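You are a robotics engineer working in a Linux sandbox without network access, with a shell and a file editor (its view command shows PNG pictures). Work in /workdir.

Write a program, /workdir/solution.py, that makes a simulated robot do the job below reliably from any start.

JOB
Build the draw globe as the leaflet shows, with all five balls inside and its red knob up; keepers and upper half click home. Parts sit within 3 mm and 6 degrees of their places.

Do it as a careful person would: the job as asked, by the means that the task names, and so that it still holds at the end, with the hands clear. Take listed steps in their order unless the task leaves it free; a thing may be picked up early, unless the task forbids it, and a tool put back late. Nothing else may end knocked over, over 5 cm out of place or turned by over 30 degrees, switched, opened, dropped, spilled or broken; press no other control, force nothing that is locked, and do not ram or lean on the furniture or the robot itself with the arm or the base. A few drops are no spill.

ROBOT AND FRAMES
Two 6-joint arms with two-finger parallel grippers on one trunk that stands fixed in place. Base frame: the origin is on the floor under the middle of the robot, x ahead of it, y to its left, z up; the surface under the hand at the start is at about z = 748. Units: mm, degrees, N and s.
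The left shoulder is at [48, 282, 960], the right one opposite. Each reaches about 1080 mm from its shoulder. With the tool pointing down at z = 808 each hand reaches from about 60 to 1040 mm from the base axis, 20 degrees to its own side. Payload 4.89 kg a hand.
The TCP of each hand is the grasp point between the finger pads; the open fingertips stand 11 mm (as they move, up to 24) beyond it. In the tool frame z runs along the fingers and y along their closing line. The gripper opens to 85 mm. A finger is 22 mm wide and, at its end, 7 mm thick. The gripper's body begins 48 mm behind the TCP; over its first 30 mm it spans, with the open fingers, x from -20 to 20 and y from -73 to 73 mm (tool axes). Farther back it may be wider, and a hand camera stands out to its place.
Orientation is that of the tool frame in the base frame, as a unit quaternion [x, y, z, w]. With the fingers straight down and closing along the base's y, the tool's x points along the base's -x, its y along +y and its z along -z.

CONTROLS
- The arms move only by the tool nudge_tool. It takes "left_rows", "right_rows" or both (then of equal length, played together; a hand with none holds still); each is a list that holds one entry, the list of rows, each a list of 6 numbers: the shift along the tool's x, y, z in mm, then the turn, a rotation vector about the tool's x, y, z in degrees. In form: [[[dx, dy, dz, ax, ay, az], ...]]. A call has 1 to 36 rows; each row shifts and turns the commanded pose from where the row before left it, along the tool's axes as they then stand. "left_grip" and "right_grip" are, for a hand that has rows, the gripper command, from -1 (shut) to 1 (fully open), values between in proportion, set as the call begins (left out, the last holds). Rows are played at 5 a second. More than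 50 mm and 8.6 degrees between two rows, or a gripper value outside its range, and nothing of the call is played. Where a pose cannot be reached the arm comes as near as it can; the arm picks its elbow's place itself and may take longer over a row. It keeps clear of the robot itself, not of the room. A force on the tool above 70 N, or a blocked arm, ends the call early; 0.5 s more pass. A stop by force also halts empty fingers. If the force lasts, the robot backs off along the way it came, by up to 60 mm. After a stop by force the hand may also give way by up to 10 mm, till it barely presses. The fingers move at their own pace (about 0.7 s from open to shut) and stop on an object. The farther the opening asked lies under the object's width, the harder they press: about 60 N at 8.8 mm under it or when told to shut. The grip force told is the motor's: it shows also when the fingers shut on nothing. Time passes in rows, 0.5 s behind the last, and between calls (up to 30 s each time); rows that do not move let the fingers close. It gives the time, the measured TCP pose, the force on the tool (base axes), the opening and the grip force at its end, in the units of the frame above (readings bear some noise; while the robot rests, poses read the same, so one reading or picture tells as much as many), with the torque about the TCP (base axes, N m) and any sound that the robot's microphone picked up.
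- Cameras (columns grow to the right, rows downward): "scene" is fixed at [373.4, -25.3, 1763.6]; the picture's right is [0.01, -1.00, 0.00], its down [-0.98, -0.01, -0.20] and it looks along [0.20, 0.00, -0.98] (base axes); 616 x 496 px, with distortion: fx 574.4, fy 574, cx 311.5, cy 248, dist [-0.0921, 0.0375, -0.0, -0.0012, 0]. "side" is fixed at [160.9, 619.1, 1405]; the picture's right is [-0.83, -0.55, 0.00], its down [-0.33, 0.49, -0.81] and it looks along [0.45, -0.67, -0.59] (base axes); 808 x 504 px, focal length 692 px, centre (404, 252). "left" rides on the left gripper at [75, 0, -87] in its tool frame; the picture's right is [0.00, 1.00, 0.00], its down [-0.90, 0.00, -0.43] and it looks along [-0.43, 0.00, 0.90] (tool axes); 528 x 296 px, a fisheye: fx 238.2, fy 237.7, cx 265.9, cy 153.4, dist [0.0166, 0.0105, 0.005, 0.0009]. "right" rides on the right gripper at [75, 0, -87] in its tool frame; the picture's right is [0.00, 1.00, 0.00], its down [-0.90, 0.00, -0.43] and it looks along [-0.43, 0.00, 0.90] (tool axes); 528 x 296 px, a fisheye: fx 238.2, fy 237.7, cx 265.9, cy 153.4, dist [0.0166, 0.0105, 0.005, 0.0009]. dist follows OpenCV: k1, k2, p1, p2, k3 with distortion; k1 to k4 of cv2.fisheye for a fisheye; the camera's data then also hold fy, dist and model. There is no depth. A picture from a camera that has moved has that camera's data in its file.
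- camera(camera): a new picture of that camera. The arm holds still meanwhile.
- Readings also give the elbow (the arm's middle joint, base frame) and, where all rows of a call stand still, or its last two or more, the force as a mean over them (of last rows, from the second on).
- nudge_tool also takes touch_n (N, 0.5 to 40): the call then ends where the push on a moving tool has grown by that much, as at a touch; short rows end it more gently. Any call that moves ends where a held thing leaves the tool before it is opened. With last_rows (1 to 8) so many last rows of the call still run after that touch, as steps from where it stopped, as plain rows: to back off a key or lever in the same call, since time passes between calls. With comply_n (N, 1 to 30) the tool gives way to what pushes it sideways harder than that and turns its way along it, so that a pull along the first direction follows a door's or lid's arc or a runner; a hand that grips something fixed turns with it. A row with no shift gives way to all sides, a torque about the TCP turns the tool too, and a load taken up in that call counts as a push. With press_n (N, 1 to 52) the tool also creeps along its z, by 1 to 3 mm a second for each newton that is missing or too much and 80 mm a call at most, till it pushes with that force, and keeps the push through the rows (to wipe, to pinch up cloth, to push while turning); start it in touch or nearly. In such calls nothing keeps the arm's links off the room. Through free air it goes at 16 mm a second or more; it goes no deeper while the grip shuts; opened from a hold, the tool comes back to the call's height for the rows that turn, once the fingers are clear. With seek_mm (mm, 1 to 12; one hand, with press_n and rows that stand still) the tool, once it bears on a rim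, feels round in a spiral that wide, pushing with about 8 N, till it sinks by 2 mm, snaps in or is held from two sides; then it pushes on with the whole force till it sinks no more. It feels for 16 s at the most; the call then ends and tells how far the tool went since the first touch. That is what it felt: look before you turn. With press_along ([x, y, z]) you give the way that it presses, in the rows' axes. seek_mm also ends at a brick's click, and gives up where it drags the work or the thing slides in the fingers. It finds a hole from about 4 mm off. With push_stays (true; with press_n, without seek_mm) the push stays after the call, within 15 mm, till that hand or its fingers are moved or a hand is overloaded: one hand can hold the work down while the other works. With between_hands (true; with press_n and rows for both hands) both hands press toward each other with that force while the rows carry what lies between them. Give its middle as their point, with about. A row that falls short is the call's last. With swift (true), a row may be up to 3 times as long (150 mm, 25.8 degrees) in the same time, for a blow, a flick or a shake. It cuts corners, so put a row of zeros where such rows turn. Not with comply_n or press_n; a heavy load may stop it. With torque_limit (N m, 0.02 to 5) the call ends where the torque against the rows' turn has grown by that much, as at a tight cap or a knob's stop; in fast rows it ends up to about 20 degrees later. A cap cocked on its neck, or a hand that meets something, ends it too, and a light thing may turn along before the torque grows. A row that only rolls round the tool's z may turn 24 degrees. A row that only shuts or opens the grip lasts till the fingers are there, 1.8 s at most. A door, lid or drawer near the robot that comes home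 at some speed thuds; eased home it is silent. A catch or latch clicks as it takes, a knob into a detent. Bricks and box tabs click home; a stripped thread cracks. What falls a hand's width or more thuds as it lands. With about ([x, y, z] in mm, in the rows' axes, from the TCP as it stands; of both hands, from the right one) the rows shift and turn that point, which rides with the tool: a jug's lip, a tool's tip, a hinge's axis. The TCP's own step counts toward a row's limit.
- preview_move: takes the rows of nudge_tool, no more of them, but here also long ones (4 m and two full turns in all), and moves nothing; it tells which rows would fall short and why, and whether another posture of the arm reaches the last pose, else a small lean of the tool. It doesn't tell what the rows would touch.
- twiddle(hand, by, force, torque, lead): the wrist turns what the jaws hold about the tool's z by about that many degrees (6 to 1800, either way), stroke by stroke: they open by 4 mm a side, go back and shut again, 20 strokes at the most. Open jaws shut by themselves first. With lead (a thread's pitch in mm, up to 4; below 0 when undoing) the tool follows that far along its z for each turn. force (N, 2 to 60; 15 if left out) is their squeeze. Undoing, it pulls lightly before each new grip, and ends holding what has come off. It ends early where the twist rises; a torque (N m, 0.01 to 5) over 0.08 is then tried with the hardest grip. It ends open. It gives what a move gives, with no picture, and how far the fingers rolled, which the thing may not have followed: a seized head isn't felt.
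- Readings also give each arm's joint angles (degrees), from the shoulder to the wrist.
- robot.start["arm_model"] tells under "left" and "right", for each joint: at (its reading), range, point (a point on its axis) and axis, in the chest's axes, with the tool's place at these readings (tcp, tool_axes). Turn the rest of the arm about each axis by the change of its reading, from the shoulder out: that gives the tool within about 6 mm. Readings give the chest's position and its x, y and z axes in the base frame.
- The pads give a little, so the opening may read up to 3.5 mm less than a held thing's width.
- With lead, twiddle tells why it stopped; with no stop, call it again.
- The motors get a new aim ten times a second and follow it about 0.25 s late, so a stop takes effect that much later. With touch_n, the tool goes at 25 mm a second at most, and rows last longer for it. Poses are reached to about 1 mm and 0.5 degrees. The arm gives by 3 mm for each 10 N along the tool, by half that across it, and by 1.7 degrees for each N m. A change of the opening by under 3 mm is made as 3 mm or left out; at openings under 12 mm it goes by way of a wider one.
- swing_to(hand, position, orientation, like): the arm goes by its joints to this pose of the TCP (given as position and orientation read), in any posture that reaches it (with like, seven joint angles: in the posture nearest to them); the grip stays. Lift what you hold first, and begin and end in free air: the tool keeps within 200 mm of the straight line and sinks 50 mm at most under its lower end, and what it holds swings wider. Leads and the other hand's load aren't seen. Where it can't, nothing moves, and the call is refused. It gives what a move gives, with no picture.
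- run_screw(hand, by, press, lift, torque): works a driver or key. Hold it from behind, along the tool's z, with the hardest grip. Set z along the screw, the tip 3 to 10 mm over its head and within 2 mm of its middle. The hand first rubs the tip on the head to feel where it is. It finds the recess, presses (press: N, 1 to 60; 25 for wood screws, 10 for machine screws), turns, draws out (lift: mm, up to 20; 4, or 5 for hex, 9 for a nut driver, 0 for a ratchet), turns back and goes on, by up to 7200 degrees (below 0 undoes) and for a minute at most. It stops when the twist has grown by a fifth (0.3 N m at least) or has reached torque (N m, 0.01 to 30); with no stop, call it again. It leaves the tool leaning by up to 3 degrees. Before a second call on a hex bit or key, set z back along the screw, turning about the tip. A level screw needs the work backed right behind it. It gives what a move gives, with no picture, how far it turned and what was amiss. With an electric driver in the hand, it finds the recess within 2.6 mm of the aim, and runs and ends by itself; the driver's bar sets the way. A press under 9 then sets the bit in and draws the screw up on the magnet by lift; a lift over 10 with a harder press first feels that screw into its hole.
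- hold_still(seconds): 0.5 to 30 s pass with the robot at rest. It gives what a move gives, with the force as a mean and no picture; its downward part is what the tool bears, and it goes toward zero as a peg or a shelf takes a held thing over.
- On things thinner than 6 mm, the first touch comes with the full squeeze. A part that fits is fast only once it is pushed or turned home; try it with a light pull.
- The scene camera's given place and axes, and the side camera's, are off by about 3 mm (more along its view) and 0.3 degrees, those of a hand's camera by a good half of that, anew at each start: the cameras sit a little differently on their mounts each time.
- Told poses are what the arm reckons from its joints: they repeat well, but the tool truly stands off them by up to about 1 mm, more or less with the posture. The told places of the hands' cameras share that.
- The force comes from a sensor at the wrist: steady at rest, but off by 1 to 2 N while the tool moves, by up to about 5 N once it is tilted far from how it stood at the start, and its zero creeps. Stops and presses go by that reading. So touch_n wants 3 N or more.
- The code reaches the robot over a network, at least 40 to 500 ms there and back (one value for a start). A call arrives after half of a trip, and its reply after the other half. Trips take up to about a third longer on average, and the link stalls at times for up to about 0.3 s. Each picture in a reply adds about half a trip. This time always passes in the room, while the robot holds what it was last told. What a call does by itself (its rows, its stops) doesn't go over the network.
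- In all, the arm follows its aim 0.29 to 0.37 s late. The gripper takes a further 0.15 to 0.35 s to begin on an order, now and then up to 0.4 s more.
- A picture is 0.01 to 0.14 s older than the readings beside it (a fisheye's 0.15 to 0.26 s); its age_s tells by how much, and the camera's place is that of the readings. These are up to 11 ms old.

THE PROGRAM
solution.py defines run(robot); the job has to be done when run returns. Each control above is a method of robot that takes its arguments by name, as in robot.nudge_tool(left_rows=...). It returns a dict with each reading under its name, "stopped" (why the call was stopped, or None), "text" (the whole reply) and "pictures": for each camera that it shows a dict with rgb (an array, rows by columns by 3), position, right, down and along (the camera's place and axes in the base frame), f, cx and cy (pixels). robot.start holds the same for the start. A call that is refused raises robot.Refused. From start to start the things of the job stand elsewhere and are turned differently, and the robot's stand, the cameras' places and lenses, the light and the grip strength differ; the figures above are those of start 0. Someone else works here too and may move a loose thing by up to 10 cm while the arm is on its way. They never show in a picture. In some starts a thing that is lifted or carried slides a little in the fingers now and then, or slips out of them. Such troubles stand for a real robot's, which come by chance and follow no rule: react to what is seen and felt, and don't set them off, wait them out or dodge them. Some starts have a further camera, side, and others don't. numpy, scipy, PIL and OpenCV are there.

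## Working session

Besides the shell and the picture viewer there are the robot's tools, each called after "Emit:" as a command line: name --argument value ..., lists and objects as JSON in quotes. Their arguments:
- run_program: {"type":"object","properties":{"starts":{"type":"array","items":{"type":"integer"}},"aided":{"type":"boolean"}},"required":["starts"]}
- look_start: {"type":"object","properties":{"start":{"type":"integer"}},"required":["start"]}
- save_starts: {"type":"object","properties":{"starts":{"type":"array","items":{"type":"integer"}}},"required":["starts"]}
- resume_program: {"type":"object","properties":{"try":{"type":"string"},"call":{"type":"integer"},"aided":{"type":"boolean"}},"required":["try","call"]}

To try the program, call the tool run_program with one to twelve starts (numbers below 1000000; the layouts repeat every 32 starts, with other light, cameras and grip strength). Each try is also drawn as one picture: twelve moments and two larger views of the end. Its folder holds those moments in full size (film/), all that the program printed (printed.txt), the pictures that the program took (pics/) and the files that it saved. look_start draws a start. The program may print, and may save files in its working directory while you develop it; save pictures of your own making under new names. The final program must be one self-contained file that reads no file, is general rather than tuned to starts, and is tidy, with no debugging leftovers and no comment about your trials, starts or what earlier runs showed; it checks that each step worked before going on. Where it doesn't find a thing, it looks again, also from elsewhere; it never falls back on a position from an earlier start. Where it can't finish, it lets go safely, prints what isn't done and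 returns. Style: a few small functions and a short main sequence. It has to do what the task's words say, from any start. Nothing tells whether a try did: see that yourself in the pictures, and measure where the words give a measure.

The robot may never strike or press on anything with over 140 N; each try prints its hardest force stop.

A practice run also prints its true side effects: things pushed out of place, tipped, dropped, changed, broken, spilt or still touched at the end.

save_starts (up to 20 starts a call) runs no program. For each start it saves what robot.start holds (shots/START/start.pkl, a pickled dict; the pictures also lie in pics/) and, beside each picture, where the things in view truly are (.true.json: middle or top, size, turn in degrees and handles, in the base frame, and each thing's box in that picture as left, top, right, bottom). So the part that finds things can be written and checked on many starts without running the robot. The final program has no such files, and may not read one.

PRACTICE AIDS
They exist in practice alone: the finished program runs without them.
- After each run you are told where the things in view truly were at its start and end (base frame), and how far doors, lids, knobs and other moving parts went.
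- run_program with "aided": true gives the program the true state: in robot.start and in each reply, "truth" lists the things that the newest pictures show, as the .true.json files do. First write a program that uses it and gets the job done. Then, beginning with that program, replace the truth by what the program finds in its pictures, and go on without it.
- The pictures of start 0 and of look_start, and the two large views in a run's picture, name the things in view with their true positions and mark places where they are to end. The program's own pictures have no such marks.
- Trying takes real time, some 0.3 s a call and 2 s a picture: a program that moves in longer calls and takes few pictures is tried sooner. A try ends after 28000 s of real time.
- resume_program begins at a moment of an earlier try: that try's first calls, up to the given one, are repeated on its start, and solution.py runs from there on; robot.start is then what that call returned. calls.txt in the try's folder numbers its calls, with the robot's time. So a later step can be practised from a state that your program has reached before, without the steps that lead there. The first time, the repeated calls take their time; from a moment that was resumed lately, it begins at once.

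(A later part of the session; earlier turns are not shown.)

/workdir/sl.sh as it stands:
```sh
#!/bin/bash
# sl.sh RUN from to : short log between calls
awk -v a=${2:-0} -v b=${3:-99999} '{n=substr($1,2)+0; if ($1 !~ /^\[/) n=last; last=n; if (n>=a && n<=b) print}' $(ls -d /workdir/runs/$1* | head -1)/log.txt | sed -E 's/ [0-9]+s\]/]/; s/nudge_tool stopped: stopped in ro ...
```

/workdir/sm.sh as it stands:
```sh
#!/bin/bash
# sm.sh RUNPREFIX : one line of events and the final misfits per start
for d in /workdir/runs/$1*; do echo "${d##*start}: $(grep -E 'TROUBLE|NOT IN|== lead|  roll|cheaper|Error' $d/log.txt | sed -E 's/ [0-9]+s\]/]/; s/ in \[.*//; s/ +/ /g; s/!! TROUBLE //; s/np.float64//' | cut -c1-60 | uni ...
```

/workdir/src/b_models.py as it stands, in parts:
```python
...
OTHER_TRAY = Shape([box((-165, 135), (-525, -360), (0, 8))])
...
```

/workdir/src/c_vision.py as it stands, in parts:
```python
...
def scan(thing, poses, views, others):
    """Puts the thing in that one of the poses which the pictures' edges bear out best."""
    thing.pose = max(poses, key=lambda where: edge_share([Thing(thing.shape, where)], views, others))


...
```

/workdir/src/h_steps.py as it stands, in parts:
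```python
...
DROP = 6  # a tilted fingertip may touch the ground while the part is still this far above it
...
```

Emit:
run_program --starts '[57,58,59,60,61,62,63,82,66]' --aided true

```text
start 57: the program ran to its end; ended at 562 s after 176 calls; force stops 0; side effects: none; picture: runs/022_start57/film.png
truly, at the start (base frame, mm): draw globe base middle [691.0, -28.0, 752.0], turned -91.0 degrees; forked upright middle [619.0, 133.0, 807.0], turned -81.0 degrees; forked upright middle [614.0, 226.0, 807.0], turned 152.0 degrees; lower globe half middle [755.0, 188.0, 779.0], turned -90.0 degrees; number ball middle [636.0, -173.0, 755.0], turned 116.0 degrees; number ball middle [592.0, -197.0, 755.0], turned 66.0 degrees; number ball middle [493.0, -143.0, 747.0], turned -24.0 degrees; number ball middle [573.0, 122.0, 755.0], turned -128.0 degrees; number ball middle [747.0, -350.0, 747.0], turned -10.0 degrees; hand wheel middle [571.0, -97.0, 761.0], turned 121.0 degrees; axle keeper middle [598.0, 45.0, 748.0], turned 105.0 degrees; axle keeper middle [531.0, 243.0, 756.0], turned 174.0 degrees; upper globe half middle [760.0, -245.0, 785.0], turned -90.0 degrees; thumb nut middle [560.0, -430.0, 756.0], turned -90.0 degrees; drip catcher middle [630.0, -430.0, 761.0], turned -90.0 degrees; folded blue t-shirt middle [656.0, 458.0, 791.0], turned -90.0 degrees
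truly, at the end (base frame, mm): draw globe base middle [690.0, -29.0, 752.0], turned -91.0 degrees; forked upright middle [689.0, -102.0, 805.0], turned -92.0 degrees; forked upright middle [692.0, 44.0, 805.0], turned 88.0 degrees; lower globe half middle [842.0, 284.0, 775.0], turned -97.0 degrees; number ball middle [636.0, -173.0, 755.0], turned 116.0 degrees; number ball middle [592.0, -197.0, 755.0], turned 66.0 degrees; number ball middle [493.0, -143.0, 747.0], turned -24.0 degrees; number ball middle [573.0, 122.0, 755.0], turned -128.0 degrees; number ball middle [747.0, -350.0, 747.0], turned -10.0 degrees; hand wheel middle [571.0, -97.0, 761.0], turned 121.0 degrees; axle keeper middle [598.0, 45.0, 748.0], turned 105.0 degrees; axle keeper middle [531.0, 243.0, 756.0], turned 174.0 degrees; upper globe half middle [760.0, -245.0, 785.0], turned -90.0 degrees; thumb nut middle [560.0, -505.0, 756.0], turned -90.0 degrees; folded blue t-shirt middle [656.0, 458.0, 791.0], turned -90.0 degrees; bridge bar middle [560.0, -675.0, 754.0], turned -90.0 degrees
lower half: it slipped out of the fingers
lower half: there is no room to grasp it
lower half: there is no room to grasp it
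lower half: there is no room to grasp it
lower half: there is no room to grasp it
lower half: there is no room to grasp it
lower half: there is no room to grasp it
lower half: there is no room to grasp it
lower half: there is no room to grasp it
lower half: there is no room to grasp it
lower half: there is no room to grasp it
Not done: lower half not fitted (1); keeper not fitted (2); hand wheel not fitted (1); ball not fitted (5); upper half not fitted (1)

start 58: the program ran to its end; ended at 1065 s after 437 calls; force stops 0; side effects: none; picture: runs/022_start58/film.png
truly, at the start (base frame, mm): draw globe base middle [622.0, 67.0, 752.0], turned -89.0 degrees; forked upright middle [562.0, 420.0, 784.0], turned 0.0 degrees; forked upright middle [461.0, 259.0, 799.0], turned -171.0 degrees; lower globe half middle [705.0, 288.0, 779.0], turned -90.0 degrees; number ball middle [587.0, -165.0, 755.0], turned 97.0 degrees; number ball middle [456.0, -200.0, 747.0], turned -93.0 degrees; number ball middle [439.0, -13.0, 747.0], turned -14.0 degrees; number ball middle [733.0, 70.0, 747.0], turned -43.0 degrees; number ball middle [519.0, -273.0, 747.0], turned 96.0 degrees; hand wheel middle [494.0, 11.0, 761.0], turned -123.0 degrees; axle keeper middle [509.0, 153.0, 748.0], turned -168.0 degrees; axle keeper middle [460.0, 169.0, 748.0], turned 139.0 degrees; upper globe half middle [686.0, -154.0, 785.0], turned -6.0 degrees; batter funnel middle [705.0, -365.0, 800.0], turned -90.0 degrees; folded blue t-shirt middle [606.0, 558.0, 791.0], turned -90.0 degrees; drip catcher middle [580.0, -330.0, 761.0], turned -90.0 degrees
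truly, at the end (base frame, mm): draw globe base middle [621.0, 69.0, 752.0], turned -89.0 degrees; forked upright middle [622.0, -3.0, 805.0], turned -89.0 degrees; forked upright middle [620.0, 143.0, 805.0], turned -89.0 degrees; lower globe half middle [622.0, 70.0, 825.0], turned -89.0 degrees; number ball middle [627.0, 57.0, 813.0], turned -123.0 degrees; number ball middle [626.0, 82.0, 813.0], turned -13.0 degrees; number ball middle [618.0, 69.0, 813.0], turned -93.0 degrees; number ball middle [604.0, 69.0, 816.0], turned 90.0 degrees; number ball middle [634.0, 70.0, 813.0], turned -35.0 degrees; hand wheel middle [623.0, -22.0, 850.0], turned 92.0 degrees; axle keeper middle [622.0, -3.0, 867.0], turned -89.0 degrees; axle keeper middle [620.0, 143.0, 867.0], turned 90.0 degrees; upper globe half middle [621.0, 70.0, 888.0], turned 11.0 degrees; folded blue t-shirt middle [606.0, 558.0, 791.0], turned -90.0 degrees; bridge bar middle [510.0, -575.0, 754.0], turned -90.0 degrees; folded blue t-shirt middle [608.0, 565.0, 771.0], turned -89.0 degrees
upright: it slid in the fingers
The draw globe is built.

start 59: the program ran to its end; ended at 1045 s after 436 calls; force stops 0; side effects: none; picture: runs/022_start59/film.png
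truly, at the start (base frame, mm): draw globe base middle [690.0, 130.0, 752.0], turned -90.0 degrees; forked upright middle [806.0, 153.0, 799.0], turned 48.0 degrees; forked upright middle [587.0, 363.0, 807.0], turned 81.0 degrees; lower globe half middle [755.0, 338.0, 779.0], turned -90.0 degrees; number ball middle [811.0, 33.0, 747.0], turned 152.0 degrees; number ball middle [501.0, 254.0, 747.0], turned 38.0 degrees; number ball middle [598.0, 167.0, 747.0], turned 46.0 degrees; number ball middle [625.0, -85.0, 755.0], turned -86.0 degrees; number ball middle [516.0, -86.0, 747.0], turned 135.0 degrees; hand wheel middle [537.0, 57.0, 761.0], turned -124.0 degrees; axle keeper middle [595.0, 44.0, 748.0], turned -109.0 degrees; axle keeper middle [662.0, 432.0, 753.0], turned 90.0 degrees; upper globe half middle [730.0, -135.0, 785.0], turned -68.0 degrees; thumb nut middle [560.0, -280.0, 756.0], turned -90.0 degrees; drip catcher middle [630.0, -280.0, 761.0], turned -90.0 degrees; batter funnel middle [755.0, -315.0, 800.0], turned -90.0 degrees
truly, at the end (base frame, mm): draw globe base middle [690.0, 130.0, 752.0], turned -90.0 degrees; forked upright middle [690.0, 57.0, 805.0], turned 90.0 degrees; forked upright middle [691.0, 203.0, 805.0], turned 90.0 degrees; lower globe half middle [691.0, 132.0, 825.0], turned -90.0 degrees; number ball middle [692.0, 131.0, 818.0], turned 61.0 degrees; number ball middle [684.0, 120.0, 813.0], turned -8.0 degrees; number ball middle [678.0, 133.0, 813.0], turned -80.0 degrees; number ball middle [688.0, 145.0, 813.0], turned -91.0 degrees; number ball middle [705.0, 123.0, 815.0], turned -113.0 degrees; hand wheel middle [690.0, 40.0, 850.0], turned 90.0 degrees; axle keeper middle [690.0, 57.0, 867.0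], turned -90.0 degrees; axle keeper middle [691.0, 203.0, 867.0], turned 90.0 degrees; upper globe half middle [690.0, 132.0, 888.0], turned -24.0 degrees; folded blue t-shirt middle [656.0, 608.0, 791.0], turned -90.0 degrees; bridge bar middle [560.0, -525.0, 754.0], turned -90.0 degrees; folded blue t-shirt middle [658.0, 615.0, 771.0], turned -89.0 degrees
keeper: it slipped out of the fingers
The draw globe is built.

start 60: the program ran to its end; ended at 1211 s after 424 calls; force stops 0; side effects: none; picture: runs/022_start60/film.png
truly, at the start (base frame, mm): draw globe base middle [690.0, 80.0, 752.0], turned -90.0 degrees; forked upright middle [660.0, 408.0, 799.0], turned -37.0 degrees; forked upright middle [555.0, 8.0, 799.0], turned 7.0 degrees; lower globe half middle [755.0, 288.0, 779.0], turned -90.0 degrees; number ball middle [770.0, 150.0, 747.0], turned -61.0 degrees; number ball middle [579.0, -269.0, 747.0], turned 18.0 degrees; number ball middle [550.0, -70.0, 755.0], turned -169.0 degrees; number ball middle [595.0, 137.0, 747.0], turned 130.0 degrees; number ball middle [608.0, 22.0, 747.0], turned -128.0 degrees; hand wheel middle [794.0, 29.0, 761.0], turned -76.0 degrees; axle keeper middle [589.0, 192.0, 753.0], turned -73.0 degrees; axle keeper middle [513.0, 352.0, 748.0], turned -8.0 degrees; upper globe half middle [721.0, -133.0, 785.0], turned -69.0 degrees; thumb nut middle [560.0, -330.0, 756.0], turned -90.0 degrees; drip catcher middle [630.0, -330.0, 761.0], turned -90.0 degrees; thumb nut middle [560.0, -405.0, 756.0], turned -90.0 degrees
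truly, at the end (base frame, mm): draw globe base middle [691.0, 80.0, 752.0], turned -90.0 degrees; forked upright middle [691.0, 153.0, 805.0], turned -90.0 degrees; forked upright middle [691.0, 7.0, 805.0], turned 90.0 degrees; lower globe half middle [692.0, 81.0, 825.0], turned -90.0 degrees; number ball middle [687.0, 69.0, 813.0], turned -50.0 degrees; number ball middle [701.0, 74.0, 813.0], turned -80.0 degrees; number ball middle [678.0, 81.0, 813.0], turned 134.0 degrees; number ball middle [687.0, 94.0, 813.0], turned 49.0 degrees; hand wheel middle [691.0, -11.0, 850.0], turned 90.0 degrees; axle keeper middle [691.0, 153.0, 867.0], turned 89.0 degrees; axle keeper middle [691.0, 7.0, 867.0], turned -90.0 degrees; upper globe half middle [691.0, 81.0, 888.0], turned 0.0 degrees; folded blue t-shirt middle [656.0, 558.0, 791.0], turned -90.0 degrees; bridge bar middle [560.0, -575.0, 754.0], turned -90.0 degrees; folded blue t-shirt middle [658.0, 565.0, 771.0], turned -89.0 degrees; thumb nut middle [560.0, -405.0, 756.0], turned -90.0 degrees
upper half: it was moved
The draw globe is built.

start 61: the program ran to its end; ended at 1154 s after 438 calls; force stops 0; side effects: none; picture: runs/022_start61/film.png
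truly, at the start (base frame, mm): draw globe base middle [723.0, 35.0, 752.0], turned 8.0 degrees; forked upright middle [588.0, 122.0, 799.0], turned 106.0 degrees; forked upright middle [539.0, 354.0, 799.0], turned -113.0 degrees; lower globe half middle [755.0, 238.0, 779.0], turned -90.0 degrees; number ball middle [514.0, -51.0, 747.0], turned -49.0 degrees; number ball middle [491.0, 82.0, 747.0], turned 179.0 degrees; number ball middle [547.0, -36.0, 747.0], turned 70.0 degrees; number ball middle [532.0, -285.0, 747.0], turned 149.0 degrees; number ball middle [807.0, -56.0, 747.0], turned 92.0 degrees; hand wheel middle [515.0, 153.0, 761.0], turned 19.0 degrees; axle keeper middle [501.0, 205.0, 748.0], turned 85.0 degrees; axle keeper middle [693.0, 365.0, 748.0], turned -87.0 degrees; upper globe half middle [715.0, -177.0, 785.0], turned -75.0 degrees; thumb nut middle [560.0, -380.0, 756.0], turned -90.0 degrees; drip catcher middle [630.0, -380.0, 761.0], turned -90.0 degrees; batter funnel middle [755.0, -415.0, 800.0], turned -90.0 degrees
truly, at the end (base frame, mm): draw globe base middle [724.0, 35.0, 752.0], turned 8.0 degrees; forked upright middle [796.0, 45.0, 805.0], turned 8.0 degrees; forked upright middle [651.0, 24.0, 805.0], turned -172.0 degrees; lower globe half middle [724.0, 35.0, 825.0], turned -172.0 degrees; number ball middle [725.0, 48.0, 813.0], turned -3.0 degrees; number ball middle [736.0, 38.0, 813.0], turned -127.0 degrees; number ball middle [716.0, 27.0, 813.0], turned 93.0 degrees; number ball middle [712.0, 41.0, 813.0], turned -36.0 degrees; number ball middle [730.0, 24.0, 813.0], turned 139.0 degrees; hand wheel middle [815.0, 48.0, 850.0], turned 8.0 degrees; axle keeper middle [796.0, 45.0, 867.0], turned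 -172.0 degrees; axle keeper middle [651.0, 24.0, 867.0], turned -172.0 degrees; upper globe half middle [724.0, 34.0, 888.0], turned -49.0 degrees; folded blue t-shirt middle [656.0, 508.0, 791.0], turned -90.0 degrees; bridge bar middle [560.0, -625.0, 754.0], turned -90.0 degrees; thumb nut middle [560.0, -455.0, 756.0], turned -90.0 degrees
The draw globe is built.

start 62: the program ran to its end; ended at 1026 s after 403 calls; force stops 0; side effects: none; picture: runs/022_start62/film.png
truly, at the start (base frame, mm): draw globe base middle [690.0, 30.0, 752.0], turned -90.0 degrees; forked upright middle [511.0, 341.0, 799.0], turned 148.0 degrees; forked upright middle [528.0, 101.0, 799.0], turned 134.0 degrees; lower globe half middle [701.0, 268.0, 779.0], turned -78.0 degrees; number ball middle [611.0, -166.0, 755.0], turned -30.0 degrees; number ball middle [519.0, -313.0, 747.0], turned -51.0 degrees; number ball middle [578.0, -10.0, 747.0], turned 2.0 degrees; number ball middle [771.0, 44.0, 747.0], turned 151.0 degrees; number ball middle [805.0, -165.0, 755.0], turned -76.0 degrees; hand wheel middle [676.0, -289.0, 761.0], turned -126.0 degrees; axle keeper middle [592.0, 103.0, 748.0], turned 176.0 degrees; axle keeper middle [499.0, 42.0, 748.0], turned -14.0 degrees; upper globe half middle [713.0, -146.0, 785.0], turned 73.0 degrees; batter funnel middle [755.0, -415.0, 800.0], turned -90.0 degrees; thumb nut middle [560.0, -380.0, 756.0], turned -90.0 degrees; drip catcher middle [630.0, -380.0, 761.0], turned -90.0 degrees
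truly, at the end (base frame, mm): draw globe base middle [691.0, 29.0, 752.0], turned -90.0 degrees; forked upright middle [691.0, 103.0, 805.0], turned 90.0 degrees; forked upright middle [690.0, -43.0, 805.0], turned 90.0 degrees; lower globe half middle [691.0, 31.0, 825.0], turned -90.0 degrees; number ball middle [700.0, 23.0, 813.0], turned -127.0 degrees; number ball middle [701.0, 37.0, 813.0], turned 4.0 degrees; number ball middle [688.0, 44.0, 813.0], turned -136.0 degrees; number ball middle [685.0, 19.0, 813.0], turned -5.0 degrees; number ball middle [678.0, 32.0, 813.0], turned -146.0 degrees; hand wheel middle [691.0, -61.0, 850.0], turned -90.0 degrees; axle keeper middle [690.0, -43.0, 867.0], turned -90.0 degrees; axle keeper middle [691.0, 103.0, 867.0], turned 90.0 degrees; upper globe half middle [691.0, 31.0, 888.0], turned 101.0 degrees; folded blue t-shirt middle [656.0, 508.0, 791.0], turned -90.0 degrees; bridge bar middle [560.0, -625.0, 754.0], turned -90.0 degrees; thumb nut middle [560.0, -455.0, 756.0], turned -90.0 degrees
The draw globe is built.

start 63: the program ran to its end; ended at 1142 s after 448 calls; force stops 0; side effects: none; picture: runs/022_start63/film.png
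truly, at the start (base frame, mm): draw globe base middle [649.0, 71.0, 752.0], turned -87.0 degrees; forked upright middle [489.0, 407.0, 799.0], turned -47.0 degrees; forked upright middle [554.0, 325.0, 807.0], turned 36.0 degrees; lower globe half middle [705.0, 288.0, 779.0], turned -90.0 degrees; number ball middle [771.0, 84.0, 747.0], turned 37.0 degrees; number ball middle [455.0, -264.0, 747.0], turned -30.0 degrees; number ball middle [526.0, 117.0, 747.0], turned 115.0 degrees; number ball middle [656.0, -76.0, 755.0], turned -140.0 degrees; number ball middle [547.0, 20.0, 747.0], turned -56.0 degrees; hand wheel middle [474.0, 143.0, 761.0], turned 68.0 degrees; axle keeper middle [459.0, 345.0, 748.0], turned -55.0 degrees; axle keeper middle [494.0, 17.0, 748.0], turned -59.0 degrees; upper globe half middle [668.0, -163.0, 785.0], turned 98.0 degrees; batter funnel middle [705.0, -365.0, 800.0], turned -90.0 degrees; drip catcher middle [580.0, -330.0, 761.0], turned -90.0 degrees; thumb nut middle [510.0, -330.0, 756.0], turned -90.0 degrees
truly, at the end (base frame, mm): draw globe base middle [649.0, 71.0, 752.0], turned -87.0 degrees; forked upright middle [646.0, 144.0, 805.0], turned -87.0 degrees; forked upright middle [653.0, -2.0, 805.0], turned 93.0 degrees; lower globe half middle [650.0, 73.0, 825.0], turned -87.0 degrees; number ball middle [662.0, 79.0, 813.0], turned -26.0 degrees; number ball middle [659.0, 64.0, 813.0], turned 59.0 degrees; number ball middle [644.0, 61.0, 813.0], turned 132.0 degrees; number ball middle [639.0, 75.0, 813.0], turned 174.0 degrees; number ball middle [649.0, 86.0, 813.0], turned 120.0 degrees; hand wheel middle [654.0, -19.0, 850.0], turned -87.0 degrees; axle keeper middle [653.0, -2.0, 867.0], turned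 93.0 degrees; axle keeper middle [646.0, 144.0, 867.0], turned 92.0 degrees; upper globe half middle [650.0, 73.0, 888.0], turned 141.0 degrees; folded blue t-shirt middle [606.0, 558.0, 791.0], turned -90.0 degrees; bridge bar middle [510.0, -575.0, 754.0], turned -90.0 degrees; folded blue t-shirt middle [608.0, 565.0, 771.0], turned -89.0 degrees
ball: the fingers met something
The draw globe is built.

start 82: the program ran to its end; ended at 1676 s after 592 calls; force stops 0; side effects: none; picture: runs/022_start82/film.png
truly, at the start (base frame, mm): draw globe base middle [604.0, -50.0, 752.0], turned -2.0 degrees; forked upright middle [438.0, 176.0, 807.0], turned 70.0 degrees; forked upright middle [489.0, 162.0, 807.0], turned -18.0 degrees; lower globe half middle [713.0, 267.0, 779.0], turned 179.0 degrees; number ball middle [465.0, -354.0, 747.0], turned -28.0 degrees; number ball middle [677.0, -138.0, 747.0], turned 48.0 degrees; number ball middle [423.0, -123.0, 747.0], turned 70.0 degrees; number ball middle [464.0, -73.0, 747.0], turned -122.0 degrees; number ball middle [693.0, 38.0, 747.0], turned -101.0 degrees; hand wheel middle [499.0, -359.0, 761.0], turned -121.0 degrees; axle keeper middle [444.0, 54.0, 748.0], turned 15.0 degrees; axle keeper middle [702.0, 83.0, 748.0], turned 146.0 degrees; upper globe half middle [609.0, -267.0, 785.0], turned 157.0 degrees; batter funnel middle [655.0, -465.0, 800.0], turned -90.0 degrees; drip catcher middle [530.0, -430.0, 761.0], turned -90.0 degrees; thumb nut middle [460.0, -430.0, 756.0], turned -90.0 degrees
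truly, at the end (base frame, mm): draw globe base middle [586.0, -50.0, 752.0], turned -2.0 degrees; forked upright middle [513.0, -48.0, 805.0], turned -2.0 degrees; forked upright middle [659.0, -52.0, 805.0], turned -2.0 degrees; lower globe half middle [585.0, -49.0, 825.0], turned 178.0 degrees; number ball middle [586.0, -62.0, 813.0], turned 49.0 degrees; number ball middle [573.0, -55.0, 813.0], turned -63.0 degrees; number ball middle [597.0, -52.0, 813.0], turned -6.0 degrees; number ball middle [586.0, -35.0, 813.0], turned 139.0 degrees; number ball middle [584.0, -49.0, 820.0], turned -79.0 degrees; hand wheel middle [677.0, -53.0, 850.0], turned -2.0 degrees; axle keeper middle [513.0, -48.0, 867.0], turned 178.0 degrees; axle keeper middle [659.0, -52.0, 867.0], turned 178.0 degrees; upper globe half middle [585.0, -51.0, 888.0], turned -162.0 degrees; folded blue t-shirt middle [556.0, 458.0, 791.0], turned -90.0 degrees; batter funnel middle [655.0, -465.0, 800.0], turned -90.0 degrees; thumb nut middle [460.0, -505.0, 756.0], turned -90.0 degrees
upright: it slipped out of the fingers
keeper: it did not click
hand wheel: it slid in the fingers
hand wheel: it slid in the fingers
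upper half: it does not go in
The draw globe is built.

start 66: the program ran to its end; ended at 1217 s after 469 calls; force stops 0; side effects: none; picture: runs/022_start66/film.png
truly, at the start (base frame, mm): draw globe base middle [690.0, -20.0, 752.0], turned -90.0 degrees; forked upright middle [601.0, 311.0, 799.0], turned -83.0 degrees; forked upright middle [502.0, -111.0, 799.0], turned -27.0 degrees; lower globe half middle [755.0, 188.0, 779.0], turned -90.0 degrees; number ball middle [547.0, -124.0, 747.0], turned 76.0 degrees; number ball middle [736.0, -330.0, 747.0], turned -144.0 degrees; number ball middle [618.0, 61.0, 747.0], turned -158.0 degrees; number ball middle [572.0, -210.0, 755.0], turned 37.0 degrees; number ball middle [790.0, -315.0, 755.0], turned 155.0 degrees; hand wheel middle [507.0, 70.0, 761.0], turned -127.0 degrees; axle keeper middle [807.0, -10.0, 748.0], turned -76.0 degrees; axle keeper middle [594.0, -87.0, 748.0], turned 12.0 degrees; upper globe half middle [724.0, -230.0, 785.0], turned 96.0 degrees; thumb nut middle [560.0, -430.0, 756.0], turned -90.0 degrees; drip catcher middle [630.0, -430.0, 761.0], turned -90.0 degrees; batter funnel middle [755.0, -465.0, 800.0], turned -90.0 degrees
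truly, at the end (base frame, mm): draw globe base middle [690.0, -20.0, 752.0], turned -90.0 degrees; forked upright middle [689.0, 53.0, 805.0], turned -90.0 degrees; forked upright middle [690.0, -93.0, 805.0], turned -90.0 degrees; lower globe half middle [690.0, -18.0, 825.0], turned -90.0 degrees; number ball middle [690.0, -5.0, 813.0], turned -25.0 degrees; number ball middle [697.0, -30.0, 813.0], turned 166.0 degrees; number ball middle [682.0, -29.0, 813.0], turned -127.0 degrees; number ball middle [701.0, -15.0, 813.0], turned -38.0 degrees; number ball middle [678.0, -14.0, 813.0], turned -79.0 degrees; hand wheel middle [691.0, -111.0, 850.0], turned 90.0 degrees; axle keeper middle [689.0, 53.0, 867.0], turned 90.0 degrees; axle keeper middle [690.0, -93.0, 867.0], turned -90.0 degrees; upper globe half middle [690.0, -19.0, 888.0], turned 81.0 degrees; thumb nut middle [560.0, -505.0, 756.0], turned -90.0 degrees; folded blue t-shirt middle [656.0, 458.0, 791.0], turned -90.0 degrees; bridge bar middle [560.0, -675.0, 754.0], turned -90.0 degrees
upright: it slid in the fingers
ball: the fingers met something
The draw globe is built.
```

```bash
cd /workdir
./sm.sh 022; W=170 ./sl.sh 022_start57 88 125; ls runs/022_start57/st | grep v | sed 's/v//; s/.pkl//' | sort -n | sed -n '32,50p' | tr '\n' ' '
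```

```text
57: [107] it slipped out of the fingers;[121] roll (22, None);[121] cheaper 22.0 22.0;[121] there is no room to grasp it;[127] roll (22, None);[127] cheaper 22.0 22.0;[127] there is no room to grasp it;[133] roll (22, None);[133] cheaper 22.0 22.0;[133] there is no room to grasp it;[139] roll (22, None);[139] cheaper 22.0 22.0;[139] there is no room to grasp it;[145] roll (22, None);[145] cheaper 22.0 22.0;[145] there is no room to grasp it;[151] roll (22, None);[151] cheaper 22.0 22.0;[151] there is no room to grasp it;[157] roll (22, None);[157] cheaper 22.0 22.0;[157] there is no room to grasp it;[163] roll (22, None);[163] cheaper 22.0 22.0;[163] there is no room to grasp it;[169] roll (22, None);[169] cheaper 22.0 22.0;[169] there is no room to grasp it;[175] roll (22, None);[175] cheaper 22.0 22.0;[175] there is no room to grasp it;  real 818s cpu 178s rss 380
58: [58] it slid in the fingers;[147] cheaper 18.0 1.9;[200] cheaper 22.0 1.9;  real 1226s cpu 177s rss 379
59: [121] cheaper 22.0 2.3;[168] cheaper 22.0 1.9;[177] it slipped out of the fingers;[246] == lead lower half [-0.0 -1.7 -0.0];[261] == lead hand wheel [ 0.0 10.4 0.0];  real 1215s cpu 205s rss 388
60: [375] it was moved;[409] == lead hand wheel [0.0 9.6 0.0];  real 1331s cpu 194s rss 812
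61: [121] cheaper 22.0 2.9;[176] cheaper 22.0 3.0;[246] == lead lower half [ 1.7 0.3 -0.0];[261] == lead hand wheel [-8.1 -1.2 0.0];  real 1273s cpu 217s rss 384
62: [148] cheaper 22.0 1.9;[388] == lead hand wheel [ 0.1 10.5 -0.0];  real 1233s cpu 192s rss 385
63: [156] cheaper 22.0 3.2;[241] == lead lower half [ 0.2 -3.1 0.0];[256] == lead hand wheel [-0.5 10.7 -0.0];[344] the fingers met something;  real 1295s cpu 193s rss 383
66: [83] it slid in the fingers;[222] == lead lower half [ 0.0 -2.2 0.0];[238] == lead hand wheel [-0.0 8.0 -0.0];[252] == lead lower half [ 0.0 -1.4 0.0];[359] the fingers met something;[414] == lead hand wheel [-0.0 7.4 -0.0];[454] == lead hand wheel [-0.0 10.4 -0.0];  real 1420s cpu 209s rss 383
82: [81] it slipped out of the fingers;[109] NOT IN;[192] cheaper 22.0 2.5;[241] it did not click;[289] NOT IN;[296] it slid in the fingers;[506] NOT IN;[545] it does not go in;[577] == lead hand wheel [-9.0 0.3 0.0];  real 1942s cpu 322s rss 380
[92] like follow_base base 1.43 err[-0.8 -0.5 0.0] tilt 0/0 yaw -91/-91.0
[92] globe upr[-0.0 0.1] upr[-0.2 0.1] base moved [0.3 0.1 0.1]
[92] like confirm upright 1.08 err[-1.4 -0.3 0.1] tilt 0/0 yaw -91/-92.0
[92] == lower half (real 447s cpu 72s)
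[98] like relocate lower half 1.28 err[-0.7 -0.8 0.4] tilt 0/0 yaw 90/-90.0
[98] pick left cost 0.0 tilt 0/0 w 8 at [64.0 208.5 64.0] up [-0.0 0.0 1.0]
[101] there True lower half edge 0.69 err[-0.5 -0.7 0.4] tilt 0/0 yaw 90/-90.0
[106] held gap 8.0
[107] nudge_tool stopped: stopped in row 9 (left hand): the held thing left the tool | heard: thud
[107] !! TROUBLE it slipped out of the fingers in ['fit_one', 'insert', 'go', 'play']
[109] == lower half (real 492s cpu 80s)
[115] like relocate lower half 0.00 err[-87.9 -101.9 -49.7] tilt 0/51 yaw 1/-97.0
[121] like relocate lower half 1.10 err[10.8 5.2 16.0] tilt 52/51 yaw -97/-97.0
[121] roll (22, None)
[121] cheaper 22.0 22.0
[121] !! TROUBLE there is no room to grasp it in ['fetch', 'g', 'pick_up', 'reach_for']
[121] == lower half (real 539s cpu 100s)
83 90 92 94 96 98 101 105 111 113 115 117 119 121 123 125 127 129 131 
```

```bash
cd /workdir && ls && wc -l src/*.py && cat src/b_models.py
```

```text
__pycache__
build.sh
common.py
crop.py
dev.py
ed.py
exp
lv.py
meas.py
mock.py
mont.py
o1.py
o2.py
o3.py
o4.py
o5.py
o6.py
o7.py
o8.py
o9.py
p1.py
p2.py
p3.py
p4.py
p5.py
par.sh
pics
q1.py
q2.py
q3.py
q4.py
q5.py
q6.py
q7.py
runs
shots
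sl.sh
sm.sh
solution.py
src
src_bak5
src_bak6
start0
sv.py
t1.py
t10.py
t2.py
t3.py
t4.py
t5.py
t6.py
t7.py
t8.py
t9.py
tr.py
v
  194 src/a_geometry.py
  204 src/b_models.py
  265 src/c_vision.py
   98 src/d_find.py
  185 src/e_arm.py
   60 src/f_plan.py
  261 src/g_cell.py
  219 src/h_steps.py
  221 src/i_build.py
 1707 total


# ------------------------------------------------------------------ the hand

CAMERA_MOUNT = pose((75, 0, -87), -25.5 * Y) @ turned(Z, 90)
ALONG_X = turned(Y, 90)
DOWN = turned(Y, 180)


def fingertip(gap):
    """How far the fingertips stand beyond the TCP at this opening."""
    return np.sqrt(57.5 ** 2 - (gap / 2 - 5.5) ** 2) - 33


def finger_solids(gap):
    """The two pads with their backs, and the links behind them."""
    tip, pad = fingertip(gap), gap / 2
    solids = [box(width, (pad + inner, pad + outer), (tip - back, tip - front), side)
              for width, inner, outer, back, front in
              [(22, 0, 7.5, 37.5, 0), (15, 7, 13.5, 37.5, 10), (28, 2, 24, 48, 36), (40, 0, 31, 85, 44)]
              for side in (np.eye(4), turned(Z, 180))]
    return solids[:4], solids[4:]


PAD_FACES = np.array(list(itertools.product(np.linspace(-10, 10, 11), (-0.5, 0.5), np.arange(-31, 0, 1.5))))
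PALM = [rod(38, (-150, -63)), box(40, 60, (-70, -48))]
CAMERA_BODY = [box(44, 36, (-40, 3), CAMERA_MOUNT), box((30, 80), 24, (-125, -100))]
PAD_EDGES = np.array([((x, y * side, z), along) for side in (-1, 1) for x, y, z, along in
                      [(x, y, z, Z) for x, y in ((-11, 42.55), (11, 44.1)) for z in range(-22, 5, 2)]
                      + [(x, 42.55, z, X) for x in range(-6, 7, 2) for z in (10.7, -26.8)]])


def contact(shape, tool, gap):
    """How much of the pads lies on the shape, with the tool at this pose in the shape's frame."""
    faces = carry(tool, PAD_FACES * (1, gap, 1) + fingertip(gap) * Z)
    return (shape.distance(faces) < 0.8) @ (1 - (PAD_FACES[:, 0] / 13) ** 2)


@functools.cache
def gripper_shape(gap):
    pads, links = finger_solids(gap)
    return Shape(pads + links + PALM)


@functools.cache
def gripper_points(gap, coarseness=1):
    """Points on the hand, each with the extra room that it wants: rows of x, y, z, room."""
    pads, links = finger_solids(gap)
    rows = []
    for solids, step, room in (pads, 3.5, 0), (links, 8, 2), (PALM + CAMERA_BODY, 14, 8):
        points = Shape(solids).surface(step * coarseness)
        rows.append(np.c_[points, np.full(len(points), room)])
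    return np.vstack(rows)


# ------------------------------------------------------------------ the bench and the kit

def socket(x, y, size, foot, top):
    """The four walls of a holder."""
    (long, wide), at, wall = size, pose((x, y, 0)), 4.3
    return [wall_box for side in (at, at @ turned(Z, 180)) for wall_box in
            (box((long / 2 - wall, long / 2), wide, (foot, top), side),
             box(long - 2 * wall, (wide / 2 - wall, wide / 2), (foot, top), side))]


TABLE_HEIGHT = 740
BENCH = Shape(
    [box((-165, 135), (125, 290), (0, 8)), box((-165, 135), (-295, -125), (0, 8)),
     box((-160, -100), 60, (0, 4)), *socket(-130, 0, (55, 27), 4, 16),
     *socket(-45, 190, (33, 25), 8, 26), *socket(-45, 255, (33, 25), 8, 26),
     *socket(-120, 190, (20, 24.5), 8, 16), *socket(-120, 255, (20, 24.5), 8, 16)],
    bulk=[rod(22, (8, 15), pose((65, 208, 0)))]
    + [rod(8, (8, 16), pose((x, y, 0))) for x, y in
       [(-125, -155), (-125, -210), (-125, -265), (-70, -183), (-70, -237)]],
    step=6)
TABLE = Shape([box((-207, 600), 2400, (-60, 0))])
LEANING = pose(154 * X, 28.5 * Y)
LEAFLET = Shape([box((0, 3), 420, (0, 306), LEANING)], bulk=[box((0, 200), 420, (0, 306), LEANING)], step=8)
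SHIRTS = Shape([box((-142, 66), (366, 600), (0, 62))])
OTHER_TRAY = Shape([box((-165, 135), (-525, -360), (0, 8))])
OTHER_KIT = Shape([box((-165, 135), (-1000, -535), (0, 50)), rod(27, (8, 35), pose((-60, -410, 0))),
                   box((-145, -115), (-500, -395), (8, 26)), rod(46, (8, 60), pose((65, -445, 0))),
                   rod(55, (45, 114), pose((65, -445, 0))), box((48, 82), (-540, -350), (105, 115)),
                   box((0, 200), (-1000, -400), (0, 306), LEANING)])

BASE = Shape([box(190, 110, (0, 24))],
             [box((x - 7.6, x + 7.6), 23.4, (6, 24)) for x in (-73, 73)], step=4)
UPRIGHT = Shape([box(14, 34, (18, 117.8)), box(14, 22, (0, 18))], [box(14, 10, (100, 117.8))])
KEEPER = Shape([box(16, 34, 12), box(13.4, 9, (-14.5, -6))], step=2)
WHEEL = Shape([rod(21.6, 16, ALONG_X)], marks=[box(16, 15.6, 15.6)], step=2)
BALL = Shape([ball(7.5)])
LOWER_HALF = Shape(
    [rod(54, 13.6), rod(6.8, 129, ALONG_X), rod(4, 166, ALONG_X),
     box((82.5, 100), 8, 8), box((-100, -82.5), 8, 8)],
    [rod(47, 13.6), ball(47), box(110, 110, (6.8, 60))],
    marks=[rod(19, (-44.6, -44.5))], bulk=[ball(50), rod(18, (-56, -47))])
UPPER_HALF = Shape([rod(54, (7, 12)), rod(46, (0, 7)), rod(12, (55, 73))],
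                   [rod(43, (0, 12)), box(110, 110, (-60, 0))], bulk=[ball(50, (0, 0, 7))])


def spins(axis, step):
    return [turned(axis, angle) for angle in range(0, 360, step)]


class Kind:
    """A kind of thing. It may lie in any of its `rests`; `twins` are the turns that leave it the
    same. `pinches` are frames whose y is a line along which the fingers may close on it, each
    with the width there; the fingers come in at the `angles`, `depths` and `offsets` about it."""

    def __init__(self, name, shape, colour, rests, twins, slack, pinches=(), angles=(), depths=(), offsets=(0,)):
        self.name, self.shape, self.colour, self.slack = name, shape, colour, slack
        self.rests, self.twins = np.array(rests), np.array(twins)
        self.choices = pinches, angles, depths, offsets
        self.size = length(shape.bounds[2])

    def apart(self, one, other):
        """By how many mm and how many degrees two poses of it differ."""
        shift = length(carry(one, self.shape.bounds[1][:3, 3]) - carry(other, self.shape.bounds[1][:3, 3]))
        trace = np.trace((inv(one) @ other @ self.twins)[:, :3, :3], axis1=1, axis2=2).max()
        return np.array([shift, np.degrees(np.arccos(np.clip((trace - 1) / 2, -1, 1)))])

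    def all_ways(self, poses):
        """The poses, each turned in the ways that leave the part the same."""
        return np.array([where @ twin for where in poses for twin in self.twins[::len(self.twins) // 13 + 1]])

    def probes(self):
        """Points inside it, just outside it, on its edges and on its surface."""
        random = np.random.default_rng(0)
        _, frame, half = self.shape.bounds
        margin = 4 + self.size / 20
        points = carry(frame, random.uniform(-1, 1, (30000, 3)) * (half + margin + 2))
        depth = self.shape.distance(points)
        plain = Shape(self.shape.solids, self.shape.holes + self.shape.marks).distance(points) < -1.5
        return (points[plain][:60], points[np.abs(depth - margin) < 2][:60],
                random.permutation(self.shape.creases[:, 0])[:120],
                random.permutation(self.shape.points)[:100])

    def grips(self):
        """The TCP's poses on the part, the widths there, and the shares of the best contact."""
        found = []
        for (frame, width), angle, depth, offset, flip in itertools.product(*self.choices, HALF_TURNS):
            grip = frame @ DOWN @ turned(Y, angle) @ pose((offset, 0, depth - fingertip(width))) @ flip
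            if self.shape.distance(carry(grip, gripper_points(width + 8)[::3, :3]), True).min() > 1:
                found.append((grip, width, contact(self.shape, grip, width)))
        grips, widths, contacts = map(np.array, zip(*found))
        return grips, widths, contacts / contacts.max()


class Part(Thing):
    def __init__(self, kind, where):
        super().__init__(kind.shape, where, doubt=2)
        self.kind, self.fitted = kind, False
        self.snags = []  # tool poses at which grasping it failed
        self.laid_at = np.zeros(3)

    def settle(self, supports):
        """Lays it level, and onto its support, if it nearly lies so."""
        up, middle = self.pose[2, :3], self.middle
        level = unit(np.where(np.abs(up) < 0.05, 0, up))
        self.pose = self.pose @ pose(turn=np.degrees(np.cross(level, up)))
        self.pose = pose(middle - self.middle) @ self.pose
        gap = distance(supports, carry(self.pose, self.shape.points), True).min()
        if -2 - self.kind.size / 20 < gap < 6:
            self.pose = pose(-gap * Z) @ self.pose


DARK, WOOD, WALNUT, RED, YELLOW, EDGE, ROOM = range(7)
LEVEL = [np.eye(4)]
ANY_FACE = [*spins(X, 180), turned(X, 90), turned(Y, 90)]
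HALF_TURNS = spins(Z, 180)
FIXED = 1e-3
SLIDING = 4, 4, FIXED, FIXED, FIXED, 3
ROLLING = 3, 3, 1.5, FIXED, FIXED, FIXED
TUMBLING = 3, 3, 1.5, 5, 5, 5
ALL_ROUND = range(-165, 181, 15)
BENCHES = Kind('bench', BENCH, WOOD, LEVEL, LEVEL, SLIDING)
BASES = Kind('base', BASE, WALNUT, LEVEL, HALF_TURNS, SLIDING)
UPRIGHTS = Kind('upright', UPRIGHT, WOOD, ANY_FACE, HALF_TURNS, TUMBLING,
                [(pose(z * Z, yaw * Z), width) for z in (65, 100) for yaw, width in ((0, 34), (90, 14))],
                ALL_ROUND, (0, 4, 8, 15))
KEEPERS = Kind('keeper', KEEPER, DARK, ANY_FACE, HALF_TURNS, TUMBLING,
               [(np.eye(4), 34), (turned(Z, 90), 16), (pose(-4.25 * Z, 90 * X), 20.5)],
               ALL_ROUND, (-2.5, -1.5, -0.5, 1, 3, 5), (-3, 0, 3))
WHEELS = Kind('hand wheel', WHEEL, DARK, [ALONG_X, *spins(X, 30)[:3]],
              [a @ b for a in spins(X, 90) for b in HALF_TURNS], TUMBLING,
              [(spin, 43) for spin in spins(X, 15)[:12]], ALL_ROUND, (-1, 2, 6, 10), (-4, 0, 4))
BALLS = Kind('ball', BALL, YELLOW, LEVEL, spins(Z, 30), ROLLING, [(spin, 15) for spin in spins(Z, 15)[:12]],
             (-45, -30, -15, 0, 15, 30, 45), (2, 3.5, 5), (-8.5, -5, 0, 5, 8.5))
LOWER_HALVES = Kind('lower half', LOWER_HALF, RED, LEVEL, HALF_TURNS, TUMBLING,
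                    [(turned(Z, side + yaw) @ pose(51 * Y), 8) for side in (0, 180) for yaw in (-40, -20, 0, 20, 40)],
                    (-15, 0, 15), (2, 4))
UPPER_HALVES = Kind('upper half', UPPER_HALF, RED, LEVEL, spins(Z, 5), TUMBLING,
                    [(spin @ pose(66 * Z), 24) for spin in spins(Z, 20)[:9]], (-15, 0, 15), (4, 7))

# The parts' places on the base, whose name plate faces -y, in the order of the leaflet's steps.
PLACES = {UPRIGHTS: [pose((x, 0, 6.2)) for x in (-73, 73)],
          LOWER_HALVES: [pose((0, 0, 110))],
          KEEPERS: [pose((x, 0, 130.2)) for x in (-73, 73)],
          WHEELS: [pose((90.5, 0, 110))],
          BALLS: [pose((0, 0, 92))] * 5,
          UPPER_HALVES: [pose((0, 0, 110))]}
CLICKING = KEEPERS, UPPER_HALVES
```

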